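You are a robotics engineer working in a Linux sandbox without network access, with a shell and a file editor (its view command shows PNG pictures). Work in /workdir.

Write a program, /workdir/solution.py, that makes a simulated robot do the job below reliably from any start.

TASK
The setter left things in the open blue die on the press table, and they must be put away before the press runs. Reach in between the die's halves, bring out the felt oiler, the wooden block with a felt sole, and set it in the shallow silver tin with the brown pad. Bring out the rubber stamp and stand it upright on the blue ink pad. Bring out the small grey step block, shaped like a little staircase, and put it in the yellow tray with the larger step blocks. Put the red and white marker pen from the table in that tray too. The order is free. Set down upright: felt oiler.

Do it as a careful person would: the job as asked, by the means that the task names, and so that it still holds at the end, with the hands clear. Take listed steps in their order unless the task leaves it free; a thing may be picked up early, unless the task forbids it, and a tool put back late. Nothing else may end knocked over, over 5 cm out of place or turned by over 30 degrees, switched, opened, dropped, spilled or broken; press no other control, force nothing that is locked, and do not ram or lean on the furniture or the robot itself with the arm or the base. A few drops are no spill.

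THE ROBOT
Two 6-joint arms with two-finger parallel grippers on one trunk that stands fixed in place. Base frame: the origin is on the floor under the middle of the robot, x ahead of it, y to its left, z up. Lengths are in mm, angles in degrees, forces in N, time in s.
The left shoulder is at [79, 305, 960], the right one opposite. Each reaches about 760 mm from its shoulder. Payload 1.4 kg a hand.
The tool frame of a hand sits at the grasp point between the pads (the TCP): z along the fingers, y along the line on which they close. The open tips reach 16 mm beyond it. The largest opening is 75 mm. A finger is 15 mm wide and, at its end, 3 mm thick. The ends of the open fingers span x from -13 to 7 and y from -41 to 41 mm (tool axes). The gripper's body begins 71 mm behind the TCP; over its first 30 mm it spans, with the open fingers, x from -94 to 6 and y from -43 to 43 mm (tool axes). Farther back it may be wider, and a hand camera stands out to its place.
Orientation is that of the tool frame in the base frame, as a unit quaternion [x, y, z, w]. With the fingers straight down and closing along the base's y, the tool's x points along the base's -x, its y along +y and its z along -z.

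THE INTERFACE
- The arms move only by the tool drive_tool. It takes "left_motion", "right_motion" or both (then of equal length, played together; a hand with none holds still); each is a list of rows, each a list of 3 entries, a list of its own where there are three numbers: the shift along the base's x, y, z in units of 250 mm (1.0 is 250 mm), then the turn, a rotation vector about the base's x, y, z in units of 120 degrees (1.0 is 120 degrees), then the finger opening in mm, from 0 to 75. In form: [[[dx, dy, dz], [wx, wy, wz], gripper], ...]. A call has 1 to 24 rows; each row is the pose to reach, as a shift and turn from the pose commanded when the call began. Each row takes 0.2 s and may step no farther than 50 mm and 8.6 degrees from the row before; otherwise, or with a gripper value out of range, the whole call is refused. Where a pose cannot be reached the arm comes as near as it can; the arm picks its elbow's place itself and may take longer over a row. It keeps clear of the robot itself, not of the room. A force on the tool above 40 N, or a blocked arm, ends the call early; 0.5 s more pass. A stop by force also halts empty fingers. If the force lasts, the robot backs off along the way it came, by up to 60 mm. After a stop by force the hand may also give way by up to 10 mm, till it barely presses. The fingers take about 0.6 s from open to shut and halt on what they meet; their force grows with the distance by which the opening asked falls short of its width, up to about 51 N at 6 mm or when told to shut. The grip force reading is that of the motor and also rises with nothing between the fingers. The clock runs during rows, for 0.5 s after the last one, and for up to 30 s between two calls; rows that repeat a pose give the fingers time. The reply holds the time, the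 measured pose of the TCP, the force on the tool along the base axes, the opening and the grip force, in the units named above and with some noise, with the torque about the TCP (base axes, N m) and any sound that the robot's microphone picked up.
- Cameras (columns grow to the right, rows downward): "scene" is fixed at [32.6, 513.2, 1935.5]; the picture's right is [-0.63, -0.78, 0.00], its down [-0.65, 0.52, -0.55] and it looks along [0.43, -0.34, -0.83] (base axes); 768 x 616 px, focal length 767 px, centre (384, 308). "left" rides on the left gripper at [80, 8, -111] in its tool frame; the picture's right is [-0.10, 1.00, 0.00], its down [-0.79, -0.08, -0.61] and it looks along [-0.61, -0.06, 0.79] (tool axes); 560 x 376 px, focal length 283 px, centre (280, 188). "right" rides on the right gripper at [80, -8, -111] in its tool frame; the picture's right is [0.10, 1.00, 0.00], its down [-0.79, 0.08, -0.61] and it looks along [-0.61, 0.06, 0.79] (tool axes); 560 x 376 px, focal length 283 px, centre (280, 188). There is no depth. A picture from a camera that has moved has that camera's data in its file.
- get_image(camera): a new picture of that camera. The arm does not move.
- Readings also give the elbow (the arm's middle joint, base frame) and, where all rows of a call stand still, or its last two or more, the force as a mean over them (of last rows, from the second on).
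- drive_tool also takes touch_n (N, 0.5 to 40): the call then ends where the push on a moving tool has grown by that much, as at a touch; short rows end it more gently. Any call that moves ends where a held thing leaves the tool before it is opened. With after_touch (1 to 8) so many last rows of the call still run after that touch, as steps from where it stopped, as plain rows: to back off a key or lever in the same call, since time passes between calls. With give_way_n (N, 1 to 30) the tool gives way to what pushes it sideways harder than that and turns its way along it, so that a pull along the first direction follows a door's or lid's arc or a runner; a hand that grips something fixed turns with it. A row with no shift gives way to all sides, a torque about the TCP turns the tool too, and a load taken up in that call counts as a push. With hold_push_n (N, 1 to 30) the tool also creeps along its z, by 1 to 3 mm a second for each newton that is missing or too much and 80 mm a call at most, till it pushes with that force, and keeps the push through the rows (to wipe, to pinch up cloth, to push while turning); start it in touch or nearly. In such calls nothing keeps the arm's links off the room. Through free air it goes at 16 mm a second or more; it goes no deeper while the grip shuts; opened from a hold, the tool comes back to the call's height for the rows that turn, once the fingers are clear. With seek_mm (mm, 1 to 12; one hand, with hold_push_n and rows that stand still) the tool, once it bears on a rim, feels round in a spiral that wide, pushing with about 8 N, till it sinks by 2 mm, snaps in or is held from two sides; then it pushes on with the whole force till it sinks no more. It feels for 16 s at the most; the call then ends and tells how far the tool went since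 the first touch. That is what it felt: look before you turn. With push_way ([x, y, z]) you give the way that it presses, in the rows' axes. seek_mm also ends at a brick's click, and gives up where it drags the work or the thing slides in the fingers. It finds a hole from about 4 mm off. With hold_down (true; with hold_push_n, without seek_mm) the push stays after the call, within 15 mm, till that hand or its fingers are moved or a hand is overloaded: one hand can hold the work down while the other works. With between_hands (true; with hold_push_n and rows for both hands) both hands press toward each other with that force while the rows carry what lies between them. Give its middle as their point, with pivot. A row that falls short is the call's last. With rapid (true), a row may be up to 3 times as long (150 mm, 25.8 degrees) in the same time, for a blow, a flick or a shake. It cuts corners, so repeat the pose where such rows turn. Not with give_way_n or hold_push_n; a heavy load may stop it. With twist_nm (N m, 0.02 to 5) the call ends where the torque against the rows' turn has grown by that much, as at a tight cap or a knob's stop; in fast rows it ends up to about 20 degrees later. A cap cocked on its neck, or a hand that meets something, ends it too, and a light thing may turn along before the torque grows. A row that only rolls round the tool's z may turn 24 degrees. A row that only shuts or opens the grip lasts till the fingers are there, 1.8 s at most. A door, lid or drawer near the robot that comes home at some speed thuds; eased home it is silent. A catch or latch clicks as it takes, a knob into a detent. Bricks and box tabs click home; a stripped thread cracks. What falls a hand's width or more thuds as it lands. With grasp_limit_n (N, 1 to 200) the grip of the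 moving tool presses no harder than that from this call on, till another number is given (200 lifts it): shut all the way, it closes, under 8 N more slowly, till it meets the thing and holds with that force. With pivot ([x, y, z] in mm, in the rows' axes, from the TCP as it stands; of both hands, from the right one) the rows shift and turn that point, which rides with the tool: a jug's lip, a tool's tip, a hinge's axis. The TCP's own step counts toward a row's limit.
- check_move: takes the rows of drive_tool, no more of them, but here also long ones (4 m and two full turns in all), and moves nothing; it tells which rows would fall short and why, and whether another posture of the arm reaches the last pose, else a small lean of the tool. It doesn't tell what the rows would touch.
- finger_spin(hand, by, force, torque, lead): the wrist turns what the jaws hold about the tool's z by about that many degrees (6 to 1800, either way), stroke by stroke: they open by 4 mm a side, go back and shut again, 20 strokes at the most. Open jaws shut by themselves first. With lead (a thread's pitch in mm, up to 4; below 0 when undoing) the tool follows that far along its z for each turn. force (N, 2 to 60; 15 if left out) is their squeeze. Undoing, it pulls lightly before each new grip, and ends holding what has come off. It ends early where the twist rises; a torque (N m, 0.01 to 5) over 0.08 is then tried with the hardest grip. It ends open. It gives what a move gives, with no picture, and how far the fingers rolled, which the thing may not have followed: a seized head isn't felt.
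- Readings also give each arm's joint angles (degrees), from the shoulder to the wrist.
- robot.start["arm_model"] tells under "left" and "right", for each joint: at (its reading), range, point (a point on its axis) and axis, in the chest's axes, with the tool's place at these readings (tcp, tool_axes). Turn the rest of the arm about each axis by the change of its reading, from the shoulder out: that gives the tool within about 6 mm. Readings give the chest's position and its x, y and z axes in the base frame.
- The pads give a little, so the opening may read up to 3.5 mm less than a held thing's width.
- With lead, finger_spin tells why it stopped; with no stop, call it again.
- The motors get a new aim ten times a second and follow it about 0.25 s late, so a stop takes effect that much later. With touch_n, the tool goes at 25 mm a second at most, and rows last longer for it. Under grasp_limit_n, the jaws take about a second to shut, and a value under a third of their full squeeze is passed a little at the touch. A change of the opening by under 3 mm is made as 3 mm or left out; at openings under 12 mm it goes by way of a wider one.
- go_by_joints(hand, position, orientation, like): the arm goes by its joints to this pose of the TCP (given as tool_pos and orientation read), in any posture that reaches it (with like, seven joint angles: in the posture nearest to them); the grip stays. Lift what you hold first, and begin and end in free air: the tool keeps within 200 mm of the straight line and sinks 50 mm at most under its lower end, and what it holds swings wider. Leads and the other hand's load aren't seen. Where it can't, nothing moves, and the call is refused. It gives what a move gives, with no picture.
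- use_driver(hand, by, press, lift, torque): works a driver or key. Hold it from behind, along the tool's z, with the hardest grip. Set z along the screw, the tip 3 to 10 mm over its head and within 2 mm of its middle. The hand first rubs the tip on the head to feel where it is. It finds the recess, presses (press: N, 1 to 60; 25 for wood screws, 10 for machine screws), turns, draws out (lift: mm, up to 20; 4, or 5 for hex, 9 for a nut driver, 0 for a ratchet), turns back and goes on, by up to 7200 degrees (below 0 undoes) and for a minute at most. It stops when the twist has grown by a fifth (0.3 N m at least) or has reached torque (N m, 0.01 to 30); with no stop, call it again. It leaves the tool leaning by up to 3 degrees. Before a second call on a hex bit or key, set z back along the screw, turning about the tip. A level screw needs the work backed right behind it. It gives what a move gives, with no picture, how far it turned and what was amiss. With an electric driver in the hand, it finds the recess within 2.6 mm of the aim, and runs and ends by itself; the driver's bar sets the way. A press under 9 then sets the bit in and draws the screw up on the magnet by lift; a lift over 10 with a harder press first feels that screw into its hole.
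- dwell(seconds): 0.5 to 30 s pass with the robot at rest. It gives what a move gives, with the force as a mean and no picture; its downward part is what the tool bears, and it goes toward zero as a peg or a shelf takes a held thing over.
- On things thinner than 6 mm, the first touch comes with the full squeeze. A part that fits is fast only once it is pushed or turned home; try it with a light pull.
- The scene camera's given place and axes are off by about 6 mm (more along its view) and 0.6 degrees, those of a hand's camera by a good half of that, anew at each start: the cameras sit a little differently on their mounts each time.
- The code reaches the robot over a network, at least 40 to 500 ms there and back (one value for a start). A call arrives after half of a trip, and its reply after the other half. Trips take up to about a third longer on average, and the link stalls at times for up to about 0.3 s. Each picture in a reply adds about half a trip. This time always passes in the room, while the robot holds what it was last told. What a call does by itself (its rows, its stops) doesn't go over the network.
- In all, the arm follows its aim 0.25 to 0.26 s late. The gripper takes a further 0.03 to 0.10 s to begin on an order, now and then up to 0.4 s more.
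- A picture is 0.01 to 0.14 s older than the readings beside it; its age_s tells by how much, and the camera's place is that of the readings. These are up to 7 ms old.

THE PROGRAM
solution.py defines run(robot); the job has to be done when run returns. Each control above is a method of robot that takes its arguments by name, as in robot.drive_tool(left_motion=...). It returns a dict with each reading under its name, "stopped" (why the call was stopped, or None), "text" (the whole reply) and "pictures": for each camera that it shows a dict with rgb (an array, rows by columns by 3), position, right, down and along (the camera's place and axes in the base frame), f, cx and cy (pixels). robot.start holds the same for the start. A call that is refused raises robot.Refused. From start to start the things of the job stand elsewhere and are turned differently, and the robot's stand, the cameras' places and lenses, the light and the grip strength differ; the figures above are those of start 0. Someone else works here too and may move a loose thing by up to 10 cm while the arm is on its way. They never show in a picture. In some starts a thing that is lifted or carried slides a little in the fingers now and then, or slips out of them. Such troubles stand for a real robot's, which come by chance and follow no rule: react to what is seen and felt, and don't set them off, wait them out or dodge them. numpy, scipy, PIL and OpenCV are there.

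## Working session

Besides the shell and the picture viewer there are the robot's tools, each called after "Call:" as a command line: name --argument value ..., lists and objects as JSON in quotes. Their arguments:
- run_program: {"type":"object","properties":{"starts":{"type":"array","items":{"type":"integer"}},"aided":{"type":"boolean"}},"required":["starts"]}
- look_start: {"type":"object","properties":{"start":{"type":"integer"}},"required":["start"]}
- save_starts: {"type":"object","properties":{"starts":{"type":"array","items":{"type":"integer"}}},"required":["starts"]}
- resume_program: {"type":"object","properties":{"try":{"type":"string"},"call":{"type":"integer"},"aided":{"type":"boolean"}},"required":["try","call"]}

Start 0 reads:
time_s: 0.0
left_tool_pos: [294.0, 379.1, 884.9]
left_orientation: [0.004, 1.0, 0.005, 0.004]
left_contact_force: [-0.9, -0.8, 0.8]
left_torque: [0.02, 0.01, 0.0]
left_finger_gap: 75.0
left_gripper_force: 0.1
left_joint angles: [-15.5, 7.2, 0.0, 119.0, 53.1, 90.5, -16.0]
left_elbow: [110.9, 313.9, 1222.1]
right_tool_pos: [305.7, -297.4, 884.4]
right_orientation: [-0.004, 1.0, 0.005, 0.0]
right_contact_force: [0.6, -0.1, 0.1]
right_torque: [-0.02, -0.03, -0.03]
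right_finger_gap: 75.0
right_gripper_force: 0.1
right_joint angles: [0.3, 8.0, 0.0, 118.3, 53.7, 89.5, -0.2]
right_elbow: [117.0, -299.8, 1221.0]
chest position: [0.1, -0.1, 960.1]
chest axes: [[1.0, 0.0, 0.0], [0.0, 1.0, 0.0], [0.0, 0.0, 1.0]]
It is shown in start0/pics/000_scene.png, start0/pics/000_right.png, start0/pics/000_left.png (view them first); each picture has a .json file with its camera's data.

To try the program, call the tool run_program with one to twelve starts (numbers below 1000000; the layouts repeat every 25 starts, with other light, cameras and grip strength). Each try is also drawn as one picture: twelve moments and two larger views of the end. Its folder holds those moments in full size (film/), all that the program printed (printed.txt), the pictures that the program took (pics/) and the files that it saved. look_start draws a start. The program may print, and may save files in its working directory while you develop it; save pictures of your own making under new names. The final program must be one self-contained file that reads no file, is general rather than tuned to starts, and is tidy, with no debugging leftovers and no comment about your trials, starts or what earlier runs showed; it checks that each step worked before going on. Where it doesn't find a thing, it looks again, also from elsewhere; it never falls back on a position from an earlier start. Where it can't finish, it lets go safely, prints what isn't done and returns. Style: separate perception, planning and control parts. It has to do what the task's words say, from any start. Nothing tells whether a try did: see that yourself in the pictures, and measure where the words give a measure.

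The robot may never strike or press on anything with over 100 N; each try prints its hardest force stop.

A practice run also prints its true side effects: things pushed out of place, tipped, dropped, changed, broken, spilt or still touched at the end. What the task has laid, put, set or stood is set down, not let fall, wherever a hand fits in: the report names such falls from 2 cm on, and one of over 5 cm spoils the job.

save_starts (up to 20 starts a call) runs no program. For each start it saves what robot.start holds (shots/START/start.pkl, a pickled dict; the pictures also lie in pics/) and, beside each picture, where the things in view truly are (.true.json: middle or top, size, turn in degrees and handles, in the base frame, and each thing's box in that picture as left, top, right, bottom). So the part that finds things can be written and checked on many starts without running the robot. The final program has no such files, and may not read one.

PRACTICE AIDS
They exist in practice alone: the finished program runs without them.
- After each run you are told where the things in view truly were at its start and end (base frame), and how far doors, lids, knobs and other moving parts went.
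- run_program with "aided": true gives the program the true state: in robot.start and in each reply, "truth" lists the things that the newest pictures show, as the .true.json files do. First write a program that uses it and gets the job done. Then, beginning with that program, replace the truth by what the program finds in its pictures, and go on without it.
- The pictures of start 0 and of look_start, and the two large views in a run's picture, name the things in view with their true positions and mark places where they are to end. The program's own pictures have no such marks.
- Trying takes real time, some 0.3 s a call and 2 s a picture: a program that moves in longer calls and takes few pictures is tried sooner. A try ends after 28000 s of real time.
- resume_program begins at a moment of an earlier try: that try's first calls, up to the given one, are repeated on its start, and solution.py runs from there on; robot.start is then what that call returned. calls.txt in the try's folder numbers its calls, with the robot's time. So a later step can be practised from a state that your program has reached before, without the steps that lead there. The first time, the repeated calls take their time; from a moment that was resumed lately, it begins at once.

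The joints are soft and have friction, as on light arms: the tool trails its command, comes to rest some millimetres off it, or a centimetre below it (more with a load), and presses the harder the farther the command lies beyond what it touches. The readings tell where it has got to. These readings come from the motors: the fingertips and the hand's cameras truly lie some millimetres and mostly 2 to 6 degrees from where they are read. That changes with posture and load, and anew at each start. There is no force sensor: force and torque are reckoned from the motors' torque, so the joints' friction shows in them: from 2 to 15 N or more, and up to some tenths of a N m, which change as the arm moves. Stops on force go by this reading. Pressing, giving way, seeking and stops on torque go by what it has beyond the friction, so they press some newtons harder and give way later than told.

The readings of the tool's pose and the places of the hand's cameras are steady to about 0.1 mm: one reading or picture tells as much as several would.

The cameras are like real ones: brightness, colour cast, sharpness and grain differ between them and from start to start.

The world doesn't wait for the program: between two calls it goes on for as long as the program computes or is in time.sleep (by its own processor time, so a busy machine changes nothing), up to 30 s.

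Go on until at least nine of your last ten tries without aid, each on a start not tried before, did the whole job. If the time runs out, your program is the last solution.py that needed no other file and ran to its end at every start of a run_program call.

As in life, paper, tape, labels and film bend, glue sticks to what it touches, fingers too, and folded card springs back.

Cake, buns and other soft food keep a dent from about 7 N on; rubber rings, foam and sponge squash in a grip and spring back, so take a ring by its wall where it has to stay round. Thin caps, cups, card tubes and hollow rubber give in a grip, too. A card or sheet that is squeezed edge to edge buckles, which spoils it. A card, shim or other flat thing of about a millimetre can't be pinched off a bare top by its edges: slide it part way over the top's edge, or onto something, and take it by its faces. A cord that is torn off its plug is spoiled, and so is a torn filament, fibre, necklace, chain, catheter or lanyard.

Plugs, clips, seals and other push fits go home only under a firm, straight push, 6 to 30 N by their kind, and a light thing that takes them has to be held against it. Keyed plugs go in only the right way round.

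```bash
cd /workdir; ls -laR . | head -50; cat start0/pics/*.json; nproc; python3 -c "import cv2, scipy, numpy; print(cv2.__version__, scipy.__version__, numpy.__version__)"; pip list 2>/dev/null
```

```text
.:
total 16
drwxr-xr-x  4 agent agent 4096 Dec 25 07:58 .
drwxr-xr-x 22 root  root  4096 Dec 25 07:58 ..
drwxr-xr-x  2 agent agent 4096 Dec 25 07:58 pics
drwxr-xr-x  3 agent agent 4096 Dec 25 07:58 start0

./pics:
total 8
drwxr-xr-x 2 agent agent 4096 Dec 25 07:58 .
drwxr-xr-x 4 agent agent 4096 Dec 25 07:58 ..

./start0:
total 12
drwxr-xr-x 3 agent agent 4096 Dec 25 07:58 .
drwxr-xr-x 4 agent agent 4096 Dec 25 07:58 ..
drwxr-xr-x 2 agent agent 4096 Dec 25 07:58 pics

./start0/pics:
total 1272
drwxr-xr-x 2 agent agent   4096 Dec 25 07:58 .
drwxr-xr-x 3 agent agent   4096 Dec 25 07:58 ..
-rw-r--r-- 1 agent agent    195 Jan  1  1970 000_left.json
-rw-r--r-- 1 agent agent 273044 Jan  1  1970 000_left.png
-rw-r--r-- 1 agent agent    194 Jan  1  1970 000_right.json
-rw-r--r-- 1 agent agent 251747 Jan  1  1970 000_right.png
-rw-r--r-- 1 agent agent    195 Jan  1  1970 000_scene.json
-rw-r--r-- 1 agent agent 751972 Jan  1  1970 000_scene.png
{"position": [211.9, 387.2, 995.5], "right": [0.1074, 0.9941, 0.012], "down": [0.7815, -0.0919, 0.6171], "along": [0.6146, -0.0569, -0.7868], "f": 283.2, "cx": 280.0, "cy": 188.0, "age_s": 0.109}{"position": [225.9, -307.7, 994.0], "right": [-0.1051, 0.9945, 0.0093], "down": [0.787, 0.0774, 0.612], "along": [0.6079, 0.0717, -0.7908], "f": 283.2, "cx": 280.0, "cy": 188.0, "age_s": 0.088}{"position": [32.6, 513.2, 1935.5], "right": [-0.6268, -0.7792, 0.0], "down": [-0.6506, 0.5234, -0.5503], "along": [0.4288, -0.3449, -0.835], "f": 767.1, "cx": 384.0, "cy": 308.0, "age_s": 0.083}2
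4.12.0 1.16.1 2.3.5
```

View /workdir/start0/pics/000_scene.png

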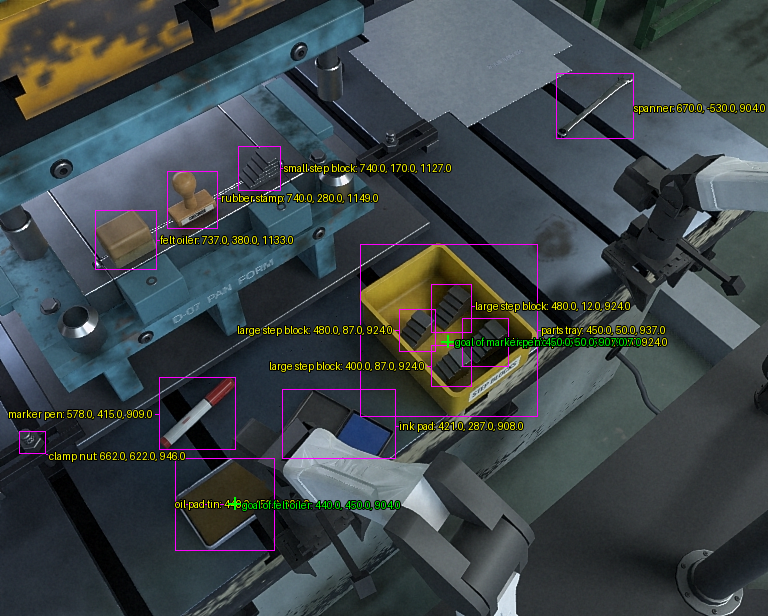

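View /workdir/start0/pics/000_left.png

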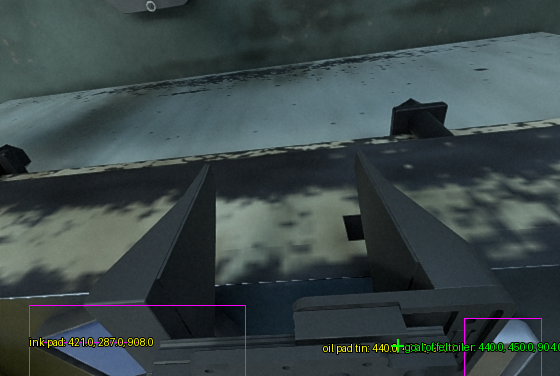

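View /workdir/start0/pics/000_right.png

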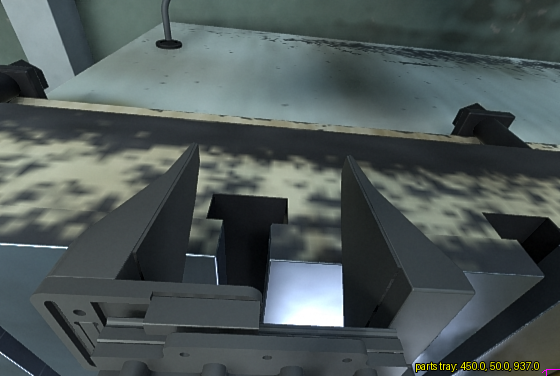

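Call:
save_starts --starts '[0,1,2,3,4,5,6,7,8,9,10,11,12,13,14,15,16,17,18,19]'

```text
shots/0: start.pkl, pics/000_scene.true.json, pics/000_right.true.json, pics/000_left.true.json
shots/1: start.pkl, pics/000_scene.true.json, pics/000_right.true.json, pics/000_left.true.json
shots/2: start.pkl, pics/000_scene.true.json, pics/000_right.true.json, pics/000_left.true.json
shots/3: start.pkl, pics/000_scene.true.json, pics/000_right.true.json, pics/000_left.true.json
shots/4: start.pkl, pics/000_scene.true.json, pics/000_right.true.json, pics/000_left.true.json
shots/5: start.pkl, pics/000_scene.true.json, pics/000_right.true.json, pics/000_left.true.json
start 6: the simulator could not run this start; take another
shots/7: start.pkl, pics/000_scene.true.json, pics/000_right.true.json, pics/000_left.true.json
shots/8: start.pkl, pics/000_scene.true.json, pics/000_right.true.json, pics/000_left.true.json
shots/9: start.pkl, pics/000_scene.true.json, pics/000_right.true.json, pics/000_left.true.json
shots/10: start.pkl, pics/000_scene.true.json, pics/000_right.true.json, pics/000_left.true.json
shots/11: start.pkl, pics/000_scene.true.json, pics/000_right.true.json, pics/000_left.true.json
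shots/12: start.pkl, pics/000_scene.true.json, pics/000_right.true.json, pics/000_left.true.json
shots/13: start.pkl, pics/000_scene.true.json, pics/000_right.true.json, pics/000_left.true.json
shots/14: start.pkl, pics/000_scene.true.json, pics/000_right.true.json, pics/000_left.true.json
shots/15: start.pkl, pics/000_scene.true.json, pics/000_right.true.json, pics/000_left.true.json
shots/16: start.pkl, pics/000_scene.true.json, pics/000_right.true.json, pics/000_left.true.json
shots/17: start.pkl, pics/000_scene.true.json, pics/000_right.true.json, pics/000_left.true.json
shots/18: start.pkl, pics/000_scene.true.json, pics/000_right.true.json, pics/000_left.true.json
shots/19: start.pkl, pics/000_scene.true.json, pics/000_right.true.json, pics/000_left.true.json
```

Call:
look_start --start 1

```text
time_s: 0.0
left_tool_pos: [299.9, 243.7, 885.0]
left_orientation: [0.0, 1.0, -0.004, 0.003]
left_contact_force: [0.3, 0.1, 0.8]
left_torque: [0.01, -0.06, 0.01]
left_finger_gap: 75.0
left_gripper_force: 0.1
left_joint angles: [11.0, 7.6, 0.0, 118.6, 53.4, 89.6, 11.0]
left_elbow: [113.9, 289.8, 1222.0]
right_tool_pos: [306.6, -299.6, 884.4]
right_orientation: [-0.005, 1.0, -0.002, 0.002]
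right_contact_force: [-0.1, 0.0, 0.3]
right_torque: [-0.01, -0.03, 0.01]
right_finger_gap: 75.0
right_gripper_force: 0.1
right_joint angles: [0.3, 8.0, 0.0, 118.3, 53.5, 90.2, -0.3]
right_elbow: [117.0, -300.1, 1221.0]
chest position: [-0.0, 0.0, 960.1]
chest axes: [[1.0, 0.0, 0.0], [0.0, 1.0, 0.0], [0.0, 0.0, 1.0]]
pictures: runs/002_start1/pics/000_scene.png, runs/002_start1/pics/000_right.png, runs/002_start1/pics/000_left.png
```

```bash
cd /workdir; ls shots/0 shots/0/pics; cat shots/0/pics/000_scene.true.json; echo; python3 -c "
import pickle
d=pickle.load(open('shots/0/start.pkl','rb'))
for k,v in d.items():
    if k=='pictures':
        for c,p in v.items(): print(c,{a:(b if a!='rgb' else b.shape) for a,b in p.items()})
    else: print(k,repr(v))
"
```

```text
shots/0:
pics
start.pkl

shots/0/pics:
000_left.json
000_left.png
000_left.true.json
000_right.json
000_right.png
000_right.true.json
000_scene.json
000_scene.png
000_scene.true.json
{"time_s": 0.0, "things": [{"name": "felt oiler", "centre": [737.0, 380.0, 1133.0], "size": [60.0, 45.0, 46.0], "yaw": -90.0, "tilt": 0, "foot_top_z": [1110.0, 1156.0], "box": [95, 210, 156, 269]}, {"name": "oil tin", "top": [440.0, 450.0, 904.0], "size": [114.0, 84.0], "yaw": -90.0}, {"name": "rubber stamp", "centre": [740.0, 280.0, 1149.0], "size": [62.0, 32.0, 78.0], "yaw": -90.0, "tilt": 0, "foot_top_z": [1110.0, 1188.0], "handles": [[740.0, 280.0, 1171.0]], "box": [167, 171, 217, 228]}, {"name": "small step block", "centre": [740.0, 170.0, 1127.0], "size": [51.0, 32.0, 34.0], "yaw": -90.0, "tilt": 0, "foot_top_z": [1110.0, 1144.0], "box": [238, 146, 280, 190]}, {"name": "parts tray", "centre": [450.0, 50.0, 937.0], "size": [160.0, 220.0, 75.0], "yaw": -90.0, "tilt": 0, "foot_top_z": [900.0, 975.0], "box": [360, 244, 537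, 416]}, {"name": "marker pen", "centre": [578.0, 415.0, 909.0], "size": [135.0, 20.0, 18.0], "yaw": -79.0, "tilt": 0, "foot_top_z": [900.0, 918.0], "box": [159, 377, 235, 449]}, {"name": "ink pad", "centre": [421.0, 287.0, 908.0], "size": [110.0, 144.0, 16.0], "yaw": -69.0, "tilt": 0, "foot_top_z": [900.0, 916.0], "box": [282, 389, 395, 458]}, {"name": "oil pad tin", "centre": [440.0, 450.0, 908.0], "size": [120.0, 90.0, 16.0], "yaw": -90.0, "tilt": 0, "foot_top_z": [900.0, 916.0], "box": [175, 458, 274, 550]}, {"name": "large step block", "centre": [400.0, 87.0, 924.0], "size": [60.0, 32.0, 40.0], "yaw": -95.0, "tilt": 0, "foot_top_z": [904.0, 944.0], "box": [431, 345, 471, 386]}, {"name": "large step block", "centre": [400.0, 12.0, 924.0], "size": [60.0, 32.0, 40.0], "yaw": -91.0, "tilt": 0, "foot_top_z": [904.0, 944.0], "box": [462, 318, 508, 366]}, {"name": "large step block", "centre": [480.0, 87.0, 924.0], "size": [60.0, 32.0, 40.0], "yaw": -81.0, "tilt": 0, "foot_top_z": [904.0, 944.0], "box": [399, 309, 435, 351]}, {"name": "large step block", "centre": [480.0, 12.0, 924.0], "size": [60.0, 32.0, 40.0], "yaw": -83.0, "tilt": 0, "foot_top_z": [904.0, 944.0], "box": [431, 284, 471, 332]}, {"name": "spanner", "centre": [670.0, -530.0, 904.0], "size": [239.0, 30.0, 9.0], "yaw": -82.0, "tilt": 0, "foot_top_z": [898.0, 909.0], "handles": [[669.0, -531.0, 904.0]], "box": [556, 73, 633, 138]}, {"name": "clamp nut", "centre": [662.0, 622.0, 946.0], "size": [28.0, 25.0, 16.0], "yaw": -90.0, "tilt": 0, "foot_top_z": [938.0, 954.0], "box": [19, 431, 45, 453]}]}
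stopped None
text 'time_s: 0.0\nleft_tool_pos: [294.0, 379.1, 884.9]\nleft_orientation: [0.004, 1.0, 0.005, 0.004]\nleft_contact_force: [-0.9, -0.8, 0.8]\nleft_torque: [0.02, 0.01, 0.0]\nleft_finger_gap: 75.0\nleft_gripper_force: 0.1\nleft_joint angles: [-15.5, 7.2, 0.0, 119.0, 53.1, 90.5, -16.0]\nleft_elbow: [110.9, 313.9, 1222.1]\nright_tool_pos: [305.7, -297.4, 884.4]\nright_orientation: [-0.004, 1.0, 0.005, 0.0]\nright_contact_force: [0.6, -0.1, 0.1]\nright_torque: [-0.02, -0.03, -0.03]\nright_finger_gap: 75.0\nright_gripper_force: 0.1\nright_joint angles: [0.3, 8.0, 0.0, 118.3, 53.7, 89.5, -0.2]\nright_elbow: [117.0, -299.8, 1221.0]\nchest position: [0.1, -0.1, 960.1]\nchest axes: [[1.0, 0.0, 0.0], [0.0, 1.0, 0.0], [0.0, 0.0, 1.0]]'
time_s 0.0
left_tool_pos [294.0, 379.1, 884.9]
left_orientation [0.004, 1.0, 0.005, 0.004]
left_contact_force [-0.9, -0.8, 0.8]
left_torque [0.02, 0.01, 0.0]
left_finger_gap 75.0
left_gripper_force 0.1
left_joint angles [-15.5, 7.2, 0.0, 119.0, 53.1, 90.5, -16.0]
left_elbow [110.9, 313.9, 1222.1]
right_tool_pos [305.7, -297.4, 884.4]
right_orientation [-0.004, 1.0, 0.005, 0.0]
right_contact_force [0.6, -0.1, 0.1]
right_torque [-0.02, -0.03, -0.03]
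right_finger_gap 75.0
right_gripper_force 0.1
right_joint angles [0.3, 8.0, 0.0, 118.3, 53.7, 89.5, -0.2]
right_elbow [117.0, -299.8, 1221.0]
chest position [0.1, -0.1, 960.1]
chest axes [[1.0, 0.0, 0.0], [0.0, 1.0, 0.0], [0.0, 0.0, 1.0]]
scene {'position': array([  32.6,  513.2, 1935.5]), 'right': array([-0.6268, -0.7792,  0.    ]), 'down': array([-0.6506,  0.5234, -0.5503]), 'along': array([ 0.4288, -0.3449, -0.835 ]), 'f': 767.1, 'cx': 384.0, 'cy': 308.0, 'age_s': 0.083, 'rgb': (616, 768, 3)}
right {'position': array([ 225.9, -307.7,  994. ]), 'right': array([-0.1051,  0.9945,  0.0093]), 'down': array([0.787 , 0.0774, 0.612 ]), 'along': array([ 0.6079,  0.0717, -0.7908]), 'f': 283.2, 'cx': 280.0, 'cy': 188.0, 'age_s': 0.088, 'rgb': (376, 560, 3)}
left {'position': array([211.9, 387.2, 995.5]), 'right': array([0.1074, 0.9941, 0.012 ]), 'down': array([ 0.7815, -0.0919,  0.6171]), 'along': array([ 0.6146, -0.0569, -0.7868]), 'f': 283.2, 'cx': 280.0, 'cy': 188.0, 'age_s': 0.109, 'rgb': (376, 560, 3)}
arm_model {'left': {'at': [-15.55, 7.24, 0.0, 119.04, 53.11, 90.48, -16.05], 'range': [[-148.0, 173.0], [-88.0, 118.0], [0.0, 0.0], [2.0, 175.0], [-88.0, 88.0], [2.0, 178.0], [-118.0, 118.0]], 'point': [[60.0, 300.0, -40.9], [79.3, 305.3, 0.0], [79.3, 305.3, 0.0], [111.3, 314.3, 261.9], [335.8, 376.7, 165.3], [374.6, 387.5, 91.7], [336.9, 377.3, 56.0]], 'axis': [[0.0, 0.0, -1.0], [-0.2681, 0.9634, 0.0], [0.0, 0.0, 0.0], [-0.2681, 0.9634, 0.0], [-0.2681, 0.9634, 0.0], [0.9633, 0.2681, 0.0108], [-0.0082, -0.0109, 0.9999]], 'slides': [False, False, False, False, False, False, False], 'tcp': [293.9, 379.2, -75.3], 'tool_axes': [[-0.9999, 0.0087, -0.0081], [0.0086, 0.9999, 0.011], [0.0082, 0.0109, -0.9999]]}, 'right': {'at': [0.29, 8.03, 0.0, 118.3, 53.68, 89.5, -0.23], 'range': [[-148.0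, 173.0], [-88.0, 118.0], [0.0, 0.0], [2.0, 175.0], [-88.0, 88.0], [2.0, 178.0], [-118.0, 118.0]], 'point': [[60.0, -300.0, -40.9], [80.0, -299.9, 0.0], [80.0, -299.9, 0.0], [116.9, -299.7, 261.4], [349.8, -298.5, 164.6], [389.3, -298.3, 90.6], [349.8, -298.2, 55.3]], 'axis': [[0.0, 0.0, 1.0], [-0.005, 1.0, 0.0], [0.0, 0.0, 0.0], [-0.005, 1.0, 0.0], [-0.005, 1.0, 0.0], [-1.0, -0.005, 0.0002], [-0.0002, 0.0088, -1.0]], 'slides': [False, False, False, False, False, False, False], 'tcp': [305.8, -297.5, -75.7], 'tool_axes': [[-1.0, -0.0091, 0.0002], [-0.0091, 0.9999, 0.0088], [-0.0002, 0.0088, -1.0]]}}
```

Call:
save_starts --starts '[20,21,22,23,24,31,25,26,27,28,29,30,32,33,34,35,36,37,38,39]'

```text
shots/20: start.pkl, pics/000_scene.true.json, pics/000_right.true.json, pics/000_left.true.json
shots/21: start.pkl, pics/000_scene.true.json, pics/000_right.true.json, pics/000_left.true.json
shots/22: start.pkl, pics/000_scene.true.json, pics/000_right.true.json, pics/000_left.true.json
shots/23: start.pkl, pics/000_scene.true.json, pics/000_right.true.json, pics/000_left.true.json
shots/24: start.pkl, pics/000_scene.true.json, pics/000_right.true.json, pics/000_left.true.json
start 31: the simulator could not run this start; take another
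shots/25: start.pkl, pics/000_scene.true.json, pics/000_right.true.json, pics/000_left.true.json
shots/26: start.pkl, pics/000_scene.true.json, pics/000_right.true.json, pics/000_left.true.json
shots/27: start.pkl, pics/000_scene.true.json, pics/000_right.true.json, pics/000_left.true.json
shots/28: start.pkl, pics/000_scene.true.json, pics/000_right.true.json, pics/000_left.true.json
shots/29: start.pkl, pics/000_scene.true.json, pics/000_right.true.json, pics/000_left.true.json
shots/30: start.pkl, pics/000_scene.true.json, pics/000_right.true.json, pics/000_left.true.json
shots/32: start.pkl, pics/000_scene.true.json, pics/000_right.true.json, pics/000_left.true.json
shots/33: start.pkl, pics/000_scene.true.json, pics/000_right.true.json, pics/000_left.true.json
shots/34: start.pkl, pics/000_scene.true.json, pics/000_right.true.json, pics/000_left.true.json
shots/35: start.pkl, pics/000_scene.true.json, pics/000_right.true.json, pics/000_left.true.json
shots/36: start.pkl, pics/000_scene.true.json, pics/000_right.true.json, pics/000_left.true.json
shots/37: start.pkl, pics/000_scene.true.json, pics/000_right.true.json, pics/000_left.true.json
shots/38: start.pkl, pics/000_scene.true.json, pics/000_right.true.json, pics/000_left.true.json
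shots/39: start.pkl, pics/000_scene.true.json, pics/000_right.true.json, pics/000_left.true.json
```

View /workdir/runs/002_start1/pics/000_scene.png

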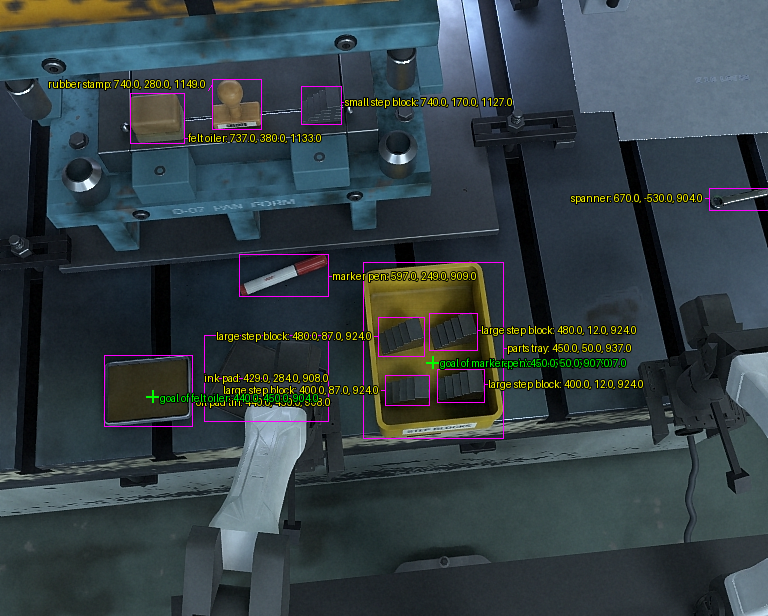

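```bash
cd /workdir; cat > tab.py <<'E'
import json,glob,pickle,numpy as np
S=sorted(int(p.split('/')[1]) for p in glob.glob('shots/*'))
for name in ['felt oiler','rubber stamp','small step block','marker pen','ink pad','oil pad tin','parts tray','large step block','spanner','clamp nut']:
    print(name)
    for s in S:
        t=json.load(open(f'shots/{s}/pics/000_scene.true.json'))['things']
        print('  ',s,[(x['centre'],x['size'],x['yaw']) for x in t if x['name']==name]) if name not in('large step block','spanner','clamp nut') or s<5 else None
names=set()
for s in S:
    d=pickle.load(open(f'shots/{s}/start.pkl','rb'))
    p=d['pictures']['scene']
    print(s,p['position'],p['along'],p['f'],d['left_tool_pos'],d['right_tool_pos'],d['chest position'],d['pictures']['left']['f'])
    names|={x['name'] for x in json.load(open(f'shots/{s}/pics/000_scene.true.json'))['things']}
print(names)
E
python3 tab.py
```

```text
felt oiler
   0 [([737.0, 380.0, 1133.0], [60.0, 45.0, 46.0], -90.0)]
   1 [([737.0, 380.0, 1133.0], [60.0, 45.0, 46.0], -90.0)]
   2 [([687.0, 230.0, 1133.0], [60.0, 45.0, 46.0], -90.0)]
   3 [([687.0, 230.0, 1133.0], [60.0, 45.0, 46.0], -90.0)]
   4 [([737.0, -120.0, 1133.0], [60.0, 45.0, 46.0], -90.0)]
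   5 [([737.0, 380.0, 1133.0], [60.0, 45.0, 46.0], -90.0)]
   7 [([737.0, -120.0, 1133.0], [60.0, 45.0, 46.0], -90.0)]
   8 [([737.0, -120.0, 1133.0], [60.0, 45.0, 46.0], -90.0)]
   9 [([737.0, -120.0, 1133.0], [60.0, 45.0, 46.0], -90.0)]
   10 [([737.0, -120.0, 1133.0], [60.0, 45.0, 46.0], -90.0)]
   11 [([687.0, 30.0, 1133.0], [60.0, 45.0, 46.0], -90.0)]
   12 [([687.0, 230.0, 1133.0], [60.0, 45.0, 46.0], -90.0)]
   13 [([737.0, -120.0, 1133.0], [60.0, 45.0, 46.0], -90.0)]
   14 [([687.0, 230.0, 1133.0], [60.0, 45.0, 46.0], -90.0)]
   15 [([687.0, 130.0, 1133.0], [60.0, 45.0, 46.0], -90.0)]
   16 [([687.0, 230.0, 1133.0], [60.0, 45.0, 46.0], -90.0)]
   17 [([687.0, 280.0, 1133.0], [60.0, 45.0, 46.0], -90.0)]
   18 [([687.0, 180.0, 1133.0], [60.0, 45.0, 46.0], -90.0)]
   19 [([687.0, 230.0, 1133.0], [60.0, 45.0, 46.0], -90.0)]
   20 [([737.0, 380.0, 1133.0], [60.0, 45.0, 46.0], -90.0)]
   21 [([687.0, 30.0, 1133.0], [60.0, 45.0, 46.0], -90.0)]
   22 [([687.0, 30.0, 1133.0], [60.0, 45.0, 46.0], -90.0)]
   23 [([737.0, 380.0, 1133.0], [60.0, 45.0, 46.0], -90.0)]
   24 [([687.0, 230.0, 1133.0], [60.0, 45.0, 46.0], -90.0)]
   25 [([737.0, 380.0, 1133.0], [60.0, 45.0, 46.0], -90.0)]
   26 [([737.0, 380.0, 1133.0], [60.0, 45.0, 46.0], -90.0)]
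   27 [([687.0, 230.0, 1133.0], [60.0, 45.0, 46.0], -90.0)]
   28 [([687.0, 230.0, 1133.0], [60.0, 45.0, 46.0], -90.0)]
   29 [([737.0, -120.0, 1133.0], [60.0, 45.0, 46.0], -90.0)]
   30 [([737.0, 380.0, 1133.0], [60.0, 45.0, 46.0], -90.0)]
   32 [([737.0, -120.0, 1133.0], [60.0, 45.0, 46.0], -90.0)]
   33 [([737.0, -120.0, 1133.0], [60.0, 45.0, 46.0], -90.0)]
   34 [([737.0, -120.0, 1133.0], [60.0, 45.0, 46.0], -90.0)]
   35 [([737.0, -120.0, 1133.0], [60.0, 45.0, 46.0], -90.0)]
   36 [([687.0, 30.0, 1133.0], [60.0, 45.0, 46.0], -90.0)]
   37 [([687.0, 230.0, 1133.0], [60.0, 45.0, 46.0], -90.0)]
   38 [([737.0, -120.0, 1133.0], [60.0, 45.0, 46.0], -90.0)]
   39 [([687.0, 230.0, 1133.0], [60.0, 45.0, 46.0], -90.0)]
rubber stamp
   0 [([740.0, 280.0, 1149.0], [62.0, 32.0, 78.0], -90.0)]
   1 [([740.0, 280.0, 1149.0], [62.0, 32.0, 78.0], -90.0)]
   2 [([690.0, 130.0, 1149.0], [62.0, 32.0, 78.0], -90.0)]
   3 [([690.0, 130.0, 1149.0], [62.0, 32.0, 78.0], -90.0)]
   4 [([740.0, -220.0, 1149.0], [62.0, 32.0, 78.0], -90.0)]
   5 [([740.0, 280.0, 1149.0], [62.0, 32.0, 78.0], -90.0)]
   7 [([740.0, -220.0, 1149.0], [62.0, 32.0, 78.0], -90.0)]
   8 [([740.0, -220.0, 1149.0], [62.0, 32.0, 78.0], -90.0)]
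   9 [([740.0, -220.0, 1149.0], [62.0, 32.0, 78.0], -90.0)]
   10 [([740.0, -220.0, 1149.0], [62.0, 32.0, 78.0], -90.0)]
   11 [([690.0, -70.0, 1149.0], [62.0, 32.0, 78.0], -90.0)]
   12 [([690.0, 130.0, 1149.0], [62.0, 32.0, 78.0], -90.0)]
   13 [([740.0, -220.0, 1149.0], [62.0, 32.0, 78.0], -90.0)]
   14 [([690.0, 130.0, 1149.0], [62.0, 32.0, 78.0], -90.0)]
   15 [([690.0, 30.0, 1149.0], [62.0, 32.0, 78.0], -90.0)]
   16 [([690.0, 130.0, 1149.0], [62.0, 32.0, 78.0], -90.0)]
   17 [([690.0, 180.0, 1149.0], [62.0, 32.0, 78.0], -90.0)]
   18 [([690.0, 80.0, 1149.0], [62.0, 32.0, 78.0], -90.0)]
   19 [([690.0, 130.0, 1149.0], [62.0, 32.0, 78.0], -90.0)]
   20 [([740.0, 280.0, 1149.0], [62.0, 32.0, 78.0], -90.0)]
   21 [([690.0, -70.0, 1149.0], [62.0, 32.0, 78.0], -90.0)]
   22 [([690.0, -70.0, 1149.0], [62.0, 32.0, 78.0], -90.0)]
   23 [([740.0, 280.0, 1149.0], [62.0, 32.0, 78.0], -90.0)]
   24 [([690.0, 130.0, 1149.0], [62.0, 32.0, 78.0], -90.0)]
   25 [([740.0, 280.0, 1149.0], [62.0, 32.0, 78.0], -90.0)]
   26 [([740.0, 280.0, 1149.0], [62.0, 32.0, 78.0], -90.0)]
   27 [([690.0, 130.0, 1149.0], [62.0, 32.0, 78.0], -90.0)]
   28 [([690.0, 130.0, 1149.0], [62.0, 32.0, 78.0], -90.0)]
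   29 [([740.0, -220.0, 1149.0], [62.0, 32.0, 78.0], -90.0)]
   30 [([740.0, 280.0, 1149.0], [62.0, 32.0, 78.0], -90.0)]
   32 [([740.0, -220.0, 1149.0], [62.0, 32.0, 78.0], -90.0)]
   33 [([740.0, -220.0, 1149.0], [62.0, 32.0, 78.0], -90.0)]
   34 [([740.0, -220.0, 1149.0], [62.0, 32.0, 78.0], -90.0)]
   35 [([740.0, -220.0, 1149.0], [62.0, 32.0, 78.0], -90.0)]
   36 [([690.0, -70.0, 1149.0], [62.0, 32.0, 78.0], -90.0)]
   37 [([690.0, 130.0, 1149.0], [62.0, 32.0, 78.0], -90.0)]
   38 [([740.0, -220.0, 1149.0], [62.0, 32.0, 78.0], -90.0)]
   39 [([690.0, 130.0, 1149.0], [62.0, 32.0, 78.0], -90.0)]
small step block
   0 [([740.0, 170.0, 1127.0], [51.0, 32.0, 34.0], -90.0)]
   1 [([740.0, 170.0, 1127.0], [51.0, 32.0, 34.0], -90.0)]
   2 [([690.0, 20.0, 1127.0], [51.0, 32.0, 34.0], -90.0)]
   3 [([690.0, 20.0, 1127.0], [51.0, 32.0, 34.0], -90.0)]
   4 [([740.0, -330.0, 1127.0], [51.0, 32.0, 34.0], -90.0)]
   5 [([740.0, 170.0, 1127.0], [51.0, 32.0, 34.0], -90.0)]
   7 [([740.0, -330.0, 1127.0], [51.0, 32.0, 34.0], -90.0)]
   8 [([740.0, -330.0, 1127.0], [51.0, 32.0, 34.0], -90.0)]
   9 [([740.0, -330.0, 1127.0], [51.0, 32.0, 34.0], -90.0)]
   10 [([740.0, -330.0, 1127.0], [51.0, 32.0, 34.0], -90.0)]
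   11 [([690.0, -180.0, 1127.0], [51.0, 32.0, 34.0], -90.0)]
   12 [([690.0, 20.0, 1127.0], [51.0, 32.0, 34.0], -90.0)]
   13 [([740.0, -330.0, 1127.0], [51.0, 32.0, 34.0], -90.0)]
   14 [([690.0, 20.0, 1127.0], [51.0, 32.0, 34.0], -90.0)]
   15 [([690.0, -80.0, 1127.0], [51.0, 32.0, 34.0], -90.0)]
   16 [([690.0, 20.0, 1127.0], [51.0, 32.0, 34.0], -90.0)]
   17 [([690.0, 70.0, 1127.0], [51.0, 32.0, 34.0], -90.0)]
   18 [([690.0, -30.0, 1127.0], [51.0, 32.0, 34.0], -90.0)]
   19 [([690.0, 20.0, 1127.0], [51.0, 32.0, 34.0], -90.0)]
   20 [([740.0, 170.0, 1127.0], [51.0, 32.0, 34.0], -90.0)]
   21 [([690.0, -180.0, 1127.0], [51.0, 32.0, 34.0], -90.0)]
   22 [([690.0, -180.0, 1127.0], [51.0, 32.0, 34.0], -90.0)]
   23 [([740.0, 170.0, 1127.0], [51.0, 32.0, 34.0], -90.0)]
   24 [([690.0, 20.0, 1127.0], [51.0, 32.0, 34.0], -90.0)]
   25 [([740.0, 170.0, 1127.0], [51.0, 32.0, 34.0], -90.0)]
   26 [([740.0, 170.0, 1127.0], [51.0, 32.0, 34.0], -90.0)]
   27 [([690.0, 20.0, 1127.0], [51.0, 32.0, 34.0], -90.0)]
   28 [([690.0, 20.0, 1127.0], [51.0, 32.0, 34.0], -90.0)]
   29 [([740.0, -330.0, 1127.0], [51.0, 32.0, 34.0], -90.0)]
   30 [([740.0, 170.0, 1127.0], [51.0, 32.0, 34.0], -90.0)]
   32 [([740.0, -330.0, 1127.0], [51.0, 32.0, 34.0], -90.0)]
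   33 [([740.0, -330.0, 1127.0], [51.0, 32.0, 34.0], -90.0)]
   34 [([740.0, -330.0, 1127.0], [51.0, 32.0, 34.0], -90.0)]
   35 [([740.0, -330.0, 1127.0], [51.0, 32.0, 34.0], -90.0)]
   36 [([690.0, -180.0, 1127.0], [51.0, 32.0, 34.0], -90.0)]
   37 [([690.0, 20.0, 1127.0], [51.0, 32.0, 34.0], -90.0)]
   38 [([740.0, -330.0, 1127.0], [51.0, 32.0, 34.0], -90.0)]
   39 [([690.0, 20.0, 1127.0], [51.0, 32.0, 34.0], -90.0)]
marker pen
   0 [([578.0, 415.0, 909.0], [135.0, 20.0, 18.0], -79.0)]
   1 [([597.0, 249.0, 909.0], [135.0, 20.0, 18.0], -73.0)]
   2 [([536.0, 87.0, 909.0], [135.0, 20.0, 18.0], 128.0)]
   3 [([520.0, 189.0, 909.0], [135.0, 20.0, 18.0], -107.0)]
   4 [([554.0, -199.0, 909.0], [135.0, 20.0, 18.0], 104.0)]
   5 [([567.0, 455.0, 909.0], [135.0, 20.0, 18.0], 109.0)]
   7 [([584.0, -230.0, 909.0], [135.0, 20.0, 18.0], 114.0)]
   8 [([553.0, -154.0, 909.0], [135.0, 20.0, 18.0], 95.0)]
   9 [([563.0, -230.0, 909.0], [135.0, 20.0, 18.0], 109.0)]
   10 [([572.0, -166.0, 909.0], [135.0, 20.0, 18.0], 124.0)]
   11 [([486.0, 100.0, 909.0], [135.0, 20.0, 18.0], -83.0)]
   12 [([502.0, 146.0, 909.0], [135.0, 20.0, 18.0], 79.0)]
   13 [([592.0, -185.0, 909.0], [135.0, 20.0, 18.0], 121.0)]
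   14 [([539.0, 197.0, 909.0], [135.0, 20.0, 18.0], -88.0)]
   15 [([508.0, -1.0, 909.0], [135.0, 20.0, 18.0], 92.0)]
   16 [([515.0, 149.0, 909.0], [135.0, 20.0, 18.0], -118.0)]
   17 [([534.0, 241.0, 909.0], [135.0, 20.0, 18.0], -127.0)]
   18 [([512.0, 107.0, 909.0], [135.0, 20.0, 18.0], -113.0)]
   19 [([523.0, 160.0, 909.0], [135.0, 20.0, 18.0], 87.0)]
   20 [([568.0, 408.0, 909.0], [135.0, 20.0, 18.0], -88.0)]
   21 [([535.0, -3.0, 909.0], [135.0, 20.0, 18.0], 85.0)]
   22 [([540.0, 62.0, 909.0], [135.0, 20.0, 18.0], -74.0)]
   23 [([584.0, 338.0, 909.0], [135.0, 20.0, 18.0], -106.0)]
   24 [([528.0, 114.0, 909.0], [135.0, 20.0, 18.0], -60.0)]
   25 [([578.0, 415.0, 909.0], [135.0, 20.0, 18.0], -79.0)]
   26 [([597.0, 249.0, 909.0], [135.0, 20.0, 18.0], -73.0)]
   27 [([536.0, 87.0, 909.0], [135.0, 20.0, 18.0], 128.0)]
   28 [([520.0, 189.0, 909.0], [135.0, 20.0, 18.0], -107.0)]
   29 [([554.0, -199.0, 909.0], [135.0, 20.0, 18.0], 104.0)]
   30 [([567.0, 455.0, 909.0], [135.0, 20.0, 18.0], 109.0)]
   32 [([584.0, -230.0, 909.0], [135.0, 20.0, 18.0], 114.0)]
   33 [([553.0, -154.0, 909.0], [135.0, 20.0, 18.0], 95.0)]
   34 [([563.0, -230.0, 909.0], [135.0, 20.0, 18.0], 109.0)]
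   35 [([572.0, -166.0, 909.0], [135.0, 20.0, 18.0], 124.0)]
   36 [([486.0, 100.0, 909.0], [135.0, 20.0, 18.0], -83.0)]
   37 [([502.0, 146.0, 909.0], [135.0, 20.0, 18.0], 79.0)]
   38 [([592.0, -185.0, 909.0], [135.0, 20.0, 18.0], 121.0)]
   39 [([539.0, 197.0, 909.0], [135.0, 20.0, 18.0], -88.0)]
ink pad
   0 [([421.0, 287.0, 908.0], [110.0, 144.0, 16.0], -69.0)]
   1 [([429.0, 284.0, 908.0], [110.0, 144.0, 16.0], -29.0)]Traceback (most recent call last):
  File "/workdir/tab.py", line 7, in <module>
    print('  ',s,[(x['centre'],x['size'],x['yaw']) for x in t if x['name']==name]) if name not in('large step block','spanner','clamp nut') or s<5 else None
                   ~^^^^^^^^^^
KeyError: 'centre'
```

```bash
cd /workdir; cat > tab.py <<'E'
import json,glob,pickle,numpy as np
S=sorted(int(p.split('/')[1]) for p in glob.glob('shots/*'))
def f(x): 
    c=x.get('centre',x.get('top'))
    return '%d,%d,%d/%d%s'%(c[0],c[1],c[2],x['yaw'],'T' if 'top' in x else '')
for s in S[:24]:
    t=json.load(open(f'shots/{s}/pics/000_scene.true.json'))['things']
    print(s,' | '.join(n[:6]+' '+' '.join(f(x) for x in t if x['name']==n) for n in ['rubber stamp','marker pen','ink pad','oil pad tin','parts tray']))
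names=set()
for s in S:
    d=pickle.load(open(f'shots/{s}/start.pkl','rb'))
    p=d['pictures']['scene']
    print(s,p['position'],p['along'],p['f'],d['left_tool_pos'],d['right_tool_pos'],d['pictures']['left']['f'],d['chest position'][2])
    names|={x['name'] for x in json.load(open(f'shots/{s}/pics/000_scene.true.json'))['things']}
print(names)
from PIL import Image
for k in range(0,24,6):
    im=Image.new('RGB',(768*3,616*2))
    for i,s in enumerate(S[k:k+6]):
        im.paste(Image.fromarray(pickle.load(open(f'shots/{s}/start.pkl','rb'))['pictures']['scene']['rgb']),(768*(i%3),616*(i//3)))
    im.save(f'm{k//6}.png')
E
python3 tab.py
```

```text
0 rubber 740,280,1149/-90 | marker 578,415,909/-79 | ink pa 421,287,908/-69 | oil pa 440,450,908/-90 | parts  450,50,937/-90
1 rubber 740,280,1149/-90 | marker 597,249,909/-73 | ink pa 429,284,908/-29 | oil pa 440,450,908/-90 | parts  450,50,937/-90
2 rubber 690,130,1149/-90 | marker 536,87,909/128 | ink pa 382,136,914/-180T 382,100,908/-180 | oil pa 381,268,908/-173 | parts  400,-100,937/-90
3 rubber 690,130,1149/-90 | marker 520,189,909/-107 | ink pa 355,109,914/-54T 385,130,908/-54 | oil pa 415,329,908/2 | parts  393,-103,937/-79
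4 rubber 740,-220,1149/-90 | marker 554,-199,909/104 | ink pa 404,-220,914/-90T 440,-220,908/-90 | oil pa 443,-21,908/-2 | parts  443,-469,937/-100
5 rubber 740,280,1149/-90 | marker 567,455,909/109 | ink pa 408,251,914/-59T 439,270,908/-59 | oil pa 440,450,908/-90 | parts  450,50,937/-90
7 rubber 740,-220,1149/-90 | marker 584,-230,909/114 | ink pa 436,-242,914/-1T 437,-206,908/-1 | oil pa 420,-43,908/-155 | parts  450,-450,937/-90
8 rubber 740,-220,1149/-90 | marker 553,-154,909/95 | ink pa 432,-237,908/-102 | oil pa 433,-42,908/66 | parts  441,-465,937/-101
9 rubber 740,-220,1149/-90 | marker 563,-230,909/109 | ink pa 450,-215,914/72T 416,-204,908/72 | oil pa 421,-46,908/99 | parts  450,-450,937/-90
10 rubber 740,-220,1149/-90 | marker 572,-166,909/124 | ink pa 446,-210,914/112T 412,-223,908/112 | oil pa 442,-41,908/112 | parts  450,-450,937/-90
11 rubber 690,-70,1149/-90 | marker 486,100,909/-83 | ink pa 398,-78,914/79T 362,-71,908/79 | oil pa 390,100,908/-90 | parts  410,-263,937/-77
12 rubber 690,130,1149/-90 | marker 502,146,909/79 | ink pa 407,149,914/96T 371,145,908/96 | oil pa 381,308,908/73 | parts  400,-100,937/-90
13 rubber 740,-220,1149/-90 | marker 592,-185,909/121 | ink pa 447,-220,908/-142 | oil pa 440,-50,908/-90 | parts  450,-450,937/-90
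14 rubber 690,130,1149/-90 | marker 539,197,909/-88 | ink pa 354,130,914/-90T 390,130,908/-90 | oil pa 395,303,908/28 | parts  411,-47,937/-81
15 rubber 690,30,1149/-90 | marker 508,-1,909/92 | ink pa 408,27,914/93T 372,25,908/93 | oil pa 406,199,908/80 | parts  400,-200,937/-90
16 rubber 690,130,1149/-90 | marker 515,149,909/-118 | ink pa 385,158,914/151T 368,126,908/151 | oil pa 382,304,908/-95 | parts  400,-100,937/-90
17 rubber 690,180,1149/-90 | marker 534,241,909/-127 | ink pa 401,170,914/103T 366,162,908/103 | oil pa 390,350,908/-90 | parts  400,-50,937/-90
18 rubber 690,80,1149/-90 | marker 512,107,909/-113 | ink pa 354,80,914/-90T 390,80,908/-90 | oil pa 404,218,908/-94 | parts  400,-150,937/-90
19 rubber 690,130,1149/-90 | marker 523,160,909/87 | ink pa 407,103,914/58T 376,122,908/58 | oil pa 379,298,908/109 | parts  400,-100,937/-90
20 rubber 740,280,1149/-90 | marker 568,408,909/-88 | ink pa 398,276,914/-103T 433,268,908/-103 | oil pa 440,450,908/-90 | parts  450,50,937/-90
21 rubber 690,-70,1149/-90 | marker 535,-3,909/85 | ink pa 376,-74,914/-138T | oil pa 390,100,908/-90 | parts  400,-300,937/-90
22 rubber 690,-70,1149/-90 | marker 540,62,909/-74 | ink pa 396,-88,914/82T | oil pa 372,104,908/-77 | parts  405,-327,937/-100
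23 rubber 740,280,1149/-90 | marker 584,338,909/-106 | ink pa 393,251,914/-39T 416,279,908/-39 | oil pa 440,450,908/-90 | parts  450,50,937/-90
24 rubber 690,130,1149/-90 | marker 528,114,909/-60 | ink pa 377,145,914/174T 373,109,908/174 | oil pa 407,305,908/-103 | parts  400,-100,937/-90
0 [  32.6  513.2 1935.5] [ 0.4288 -0.3449 -0.835 ] 767.1 [294.0, 379.1, 884.9] [305.7, -297.4, 884.4] 283.2 960.1
1 [ 110.5  153.6 2071.1] [ 0.3459 -0.0351 -0.9376] 846.2 [299.9, 243.7, 885.0] [306.6, -299.6, 884.4] 283.2 960.1
2 [  47.6 -101.  2041.2] [ 0.3782  0.2084 -0.902 ] 846.2 [305.7, 301.1, 1033.2] [236.7, -462.6, 1034.7] 283.2 960.0
3 [  83.5  -43.3 2076.1] [ 0.3002 -0.0428 -0.9529] 820.3 [305.7, 299.7, 1031.5] [237.3, -463.0, 1034.4] 283.2 960.1
4 [ 117.9  -98.7 2098.5] [ 0.335  -0.0297 -0.9417] 846.2 [302.5, 302.2, 890.8] [307.1, -297.7, 884.4] 283.2 960.0
5 [ 107.9   92.1 2076.9] [ 0.362   0.0326 -0.9316] 846.2 [304.6, 300.1, 883.8] [306.3, -298.8, 884.2] 283.2 959.9
7 [ 184.5 -173.4 2104.7] [ 0.2739  0.0534 -0.9603] 846.2 [305.0, 300.3, 887.9] [311.7, -298.0, 887.1] 283.2 960.1
8 [ 179.5  676.4 1663.5] [ 0.2334 -0.7418 -0.6287] 555.8 [306.4, 300.1, 885.1] [300.2, -246.2, 884.7] 283.2 960.1
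9 [ 184.7  -81.9 2109.7] [ 0.2668 -0.032  -0.9632] 846.2 [306.9, 302.4, 887.1] [310.5, -301.0, 886.6] 283.2 959.9
10 [ -74.2 -348.2 1874.7] [ 0.5288  0.2369 -0.815 ] 694.9 [311.2, 298.5, 1033.3] [236.4, -463.2, 1033.8] 283.2 960.0
11 [ 118.  -123.1 2020.8] [ 0.3105  0.1039 -0.9449] 846.2 [305.9, 300.1, 1033.5] [237.7, -463.2, 1034.9] 283.2 960.1
12 [  85.2   44.4 2074.5] [ 0.3047 -0.1097 -0.9461] 790.9 [305.7, 300.2, 1033.0] [236.7, -463.3, 1034.9] 283.2 960.0
13 [ -17.6 -577.4 1880.3] [ 0.483   0.4218 -0.7673] 745.7 [307.1, 298.1, 885.7] [307.6, -300.7, 884.6] 283.2 960.1
14 [-243.2 1264.8 2048.4] [ 0.3917 -0.7155 -0.5785] 846.2 [306.2, 300.1, 1032.9] [236.5, -463.0, 1034.9] 283.2 959.9
15 [  75.8  -93.9 2010.6] [ 0.3815  0.1291 -0.9153] 846.2 [303.4, 297.5, 1031.9] [235.7, -463.0, 1034.0] 283.2 959.9
16 [ 139.8 -603.2 1904. ] [ 0.2039  0.5395 -0.8169] 546.2 [306.5, 300.6, 1033.1] [236.4, -462.8, 1034.5] 283.2 960.0
17 [ 125.6 -785.5 1696.5] [ 0.2407  0.7413 -0.6266] 565.8 [303.8, 299.6, 1033.3] [236.4, -463.4, 1034.9] 283.2 959.8
18 [  72.2  -63.1 2041.6] [ 0.352   0.1114 -0.9293] 791.8 [305.9, 298.1, 1032.7] [237.0, -462.4, 1034.4] 283.2 959.9
19 [  97.8   51.7 2078.3] [ 0.2527 -0.1029 -0.9621] 753.8 [311.5, 299.8, 1032.5] [236.6, -462.4, 1034.3] 283.2 960.3
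20 [  17.2  672.8 1812.5] [ 0.4669 -0.4918 -0.7349] 682.7 [299.9, 246.2, 885.3] [307.6, -299.1, 884.8] 283.2 960.1
21 [ -21.8 -487.4 1847.2] [ 0.4571  0.4891 -0.7429] 814.1 [305.6, 300.2, 1032.1] [237.1, -462.4, 1034.0] 283.2 960.1
22 [ 135.1 -134.1 2026. ] [ 0.2994  0.0883 -0.95  ] 846.2 [306.2, 300.1, 1032.7] [236.7, -463.3, 1034.5] 283.2 960.0
23 [ 102.9  198.6 2064.6] [ 0.342  -0.0814 -0.9362] 846.2 [292.7, 377.9, 887.6] [310.0, -300.2, 886.2] 283.2 960.0
24 [  41.9  369.3 1951.9] [ 0.3452 -0.3404 -0.8746] 775.3 [305.5, 302.0, 1033.2] [236.5, -462.7, 1034.5] 283.2 959.8
25 [  72.5  130.7 2056.4] [ 0.3765 -0.0099 -0.9263] 844.8 [293.9, 379.2, 884.8] [305.9, -297.4, 884.3] 283.2 959.8
26 [ 191.9  864.6 1703.3] [ 0.3501 -0.6684 -0.6563] 622.1 [300.0, 243.6, 884.9] [306.8, -299.6, 884.2] 283.2 960.0
27 [ 221.1 -741.9 1806.3] [ 0.1856  0.7586 -0.6246] 846.2 [305.8, 300.2, 1033.1] [236.7, -462.7, 1034.8] 283.2 960.0
28 [  92.8  -30.8 2079.4] [ 0.2892 -0.0511 -0.9559] 823.7 [305.7, 299.8, 1031.6] [237.3, -463.0, 1034.4] 283.2 960.0
29 [ 141.2 -183.2 2100.7] [ 0.3022  0.043  -0.9523] 832.6 [305.4, 298.3, 895.3] [307.5, -298.3, 884.4] 283.2 959.9
30 [ 162.3   72.3 2096.7] [ 0.3061  0.0601 -0.9501] 846.2 [305.7, 298.4, 884.4] [306.4, -298.7, 884.3] 283.2 960.1
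32 [ 216.7 -835.4 1783.7] [ 0.2733  0.6762 -0.6841] 684.7 [305.7, 302.4, 886.1] [307.0, -300.0, 884.5] 283.2 960.0
33 [  65.5 -741.  1844.2] [ 0.3944  0.5627 -0.7265] 704.1 [305.0, 300.6, 884.7] [300.0, -244.3, 884.6] 283.2 960.1
34 [ 199.5  -38.5 2109.4] [ 0.2543 -0.0767 -0.9641] 785.8 [306.5, 298.0, 887.2] [309.8, -300.7, 886.6] 283.2 960.1
35 [ 121.7 -121.3 2032.2] [ 0.367   0.0336 -0.9296] 780.5 [303.1, 297.9, 1029.7] [237.8, -461.4, 1033.9] 283.2 960.0
36 [ 174.6  -81.7 2040.8] [ 0.253   0.0034 -0.9675] 816.8 [305.7, 300.0, 1033.5] [237.7, -463.1, 1034.8] 283.2 960.1
37 [  91.9  -78.8 2080.5] [ 0.3078  0.1918 -0.9319] 846.2 [305.7, 302.8, 1032.8] [236.5, -463.3, 1034.9] 283.2 959.9
38 [  93.7  -43.7 2072.7] [ 0.3745 -0.0653 -0.9249] 846.2 [307.2, 300.0, 887.8] [311.6, -298.2, 887.0] 283.2 959.9
39 [-219.  1079.9 2292.7] [ 0.3633 -0.5959 -0.7162] 846.2 [306.4, 302.2, 1033.4] [236.6, -462.7, 1034.6] 283.2 960.1
{'clamp nut', 'strap clamp', 'rubber stamp', 'front die strap', 'parts tray', 'oil tin', 'hex key', 'spanner', 'ink pad', 'large step block', 'felt oiler', 'front heel block', 'oil pad tin', 'small step block', 'marker pen'}
```

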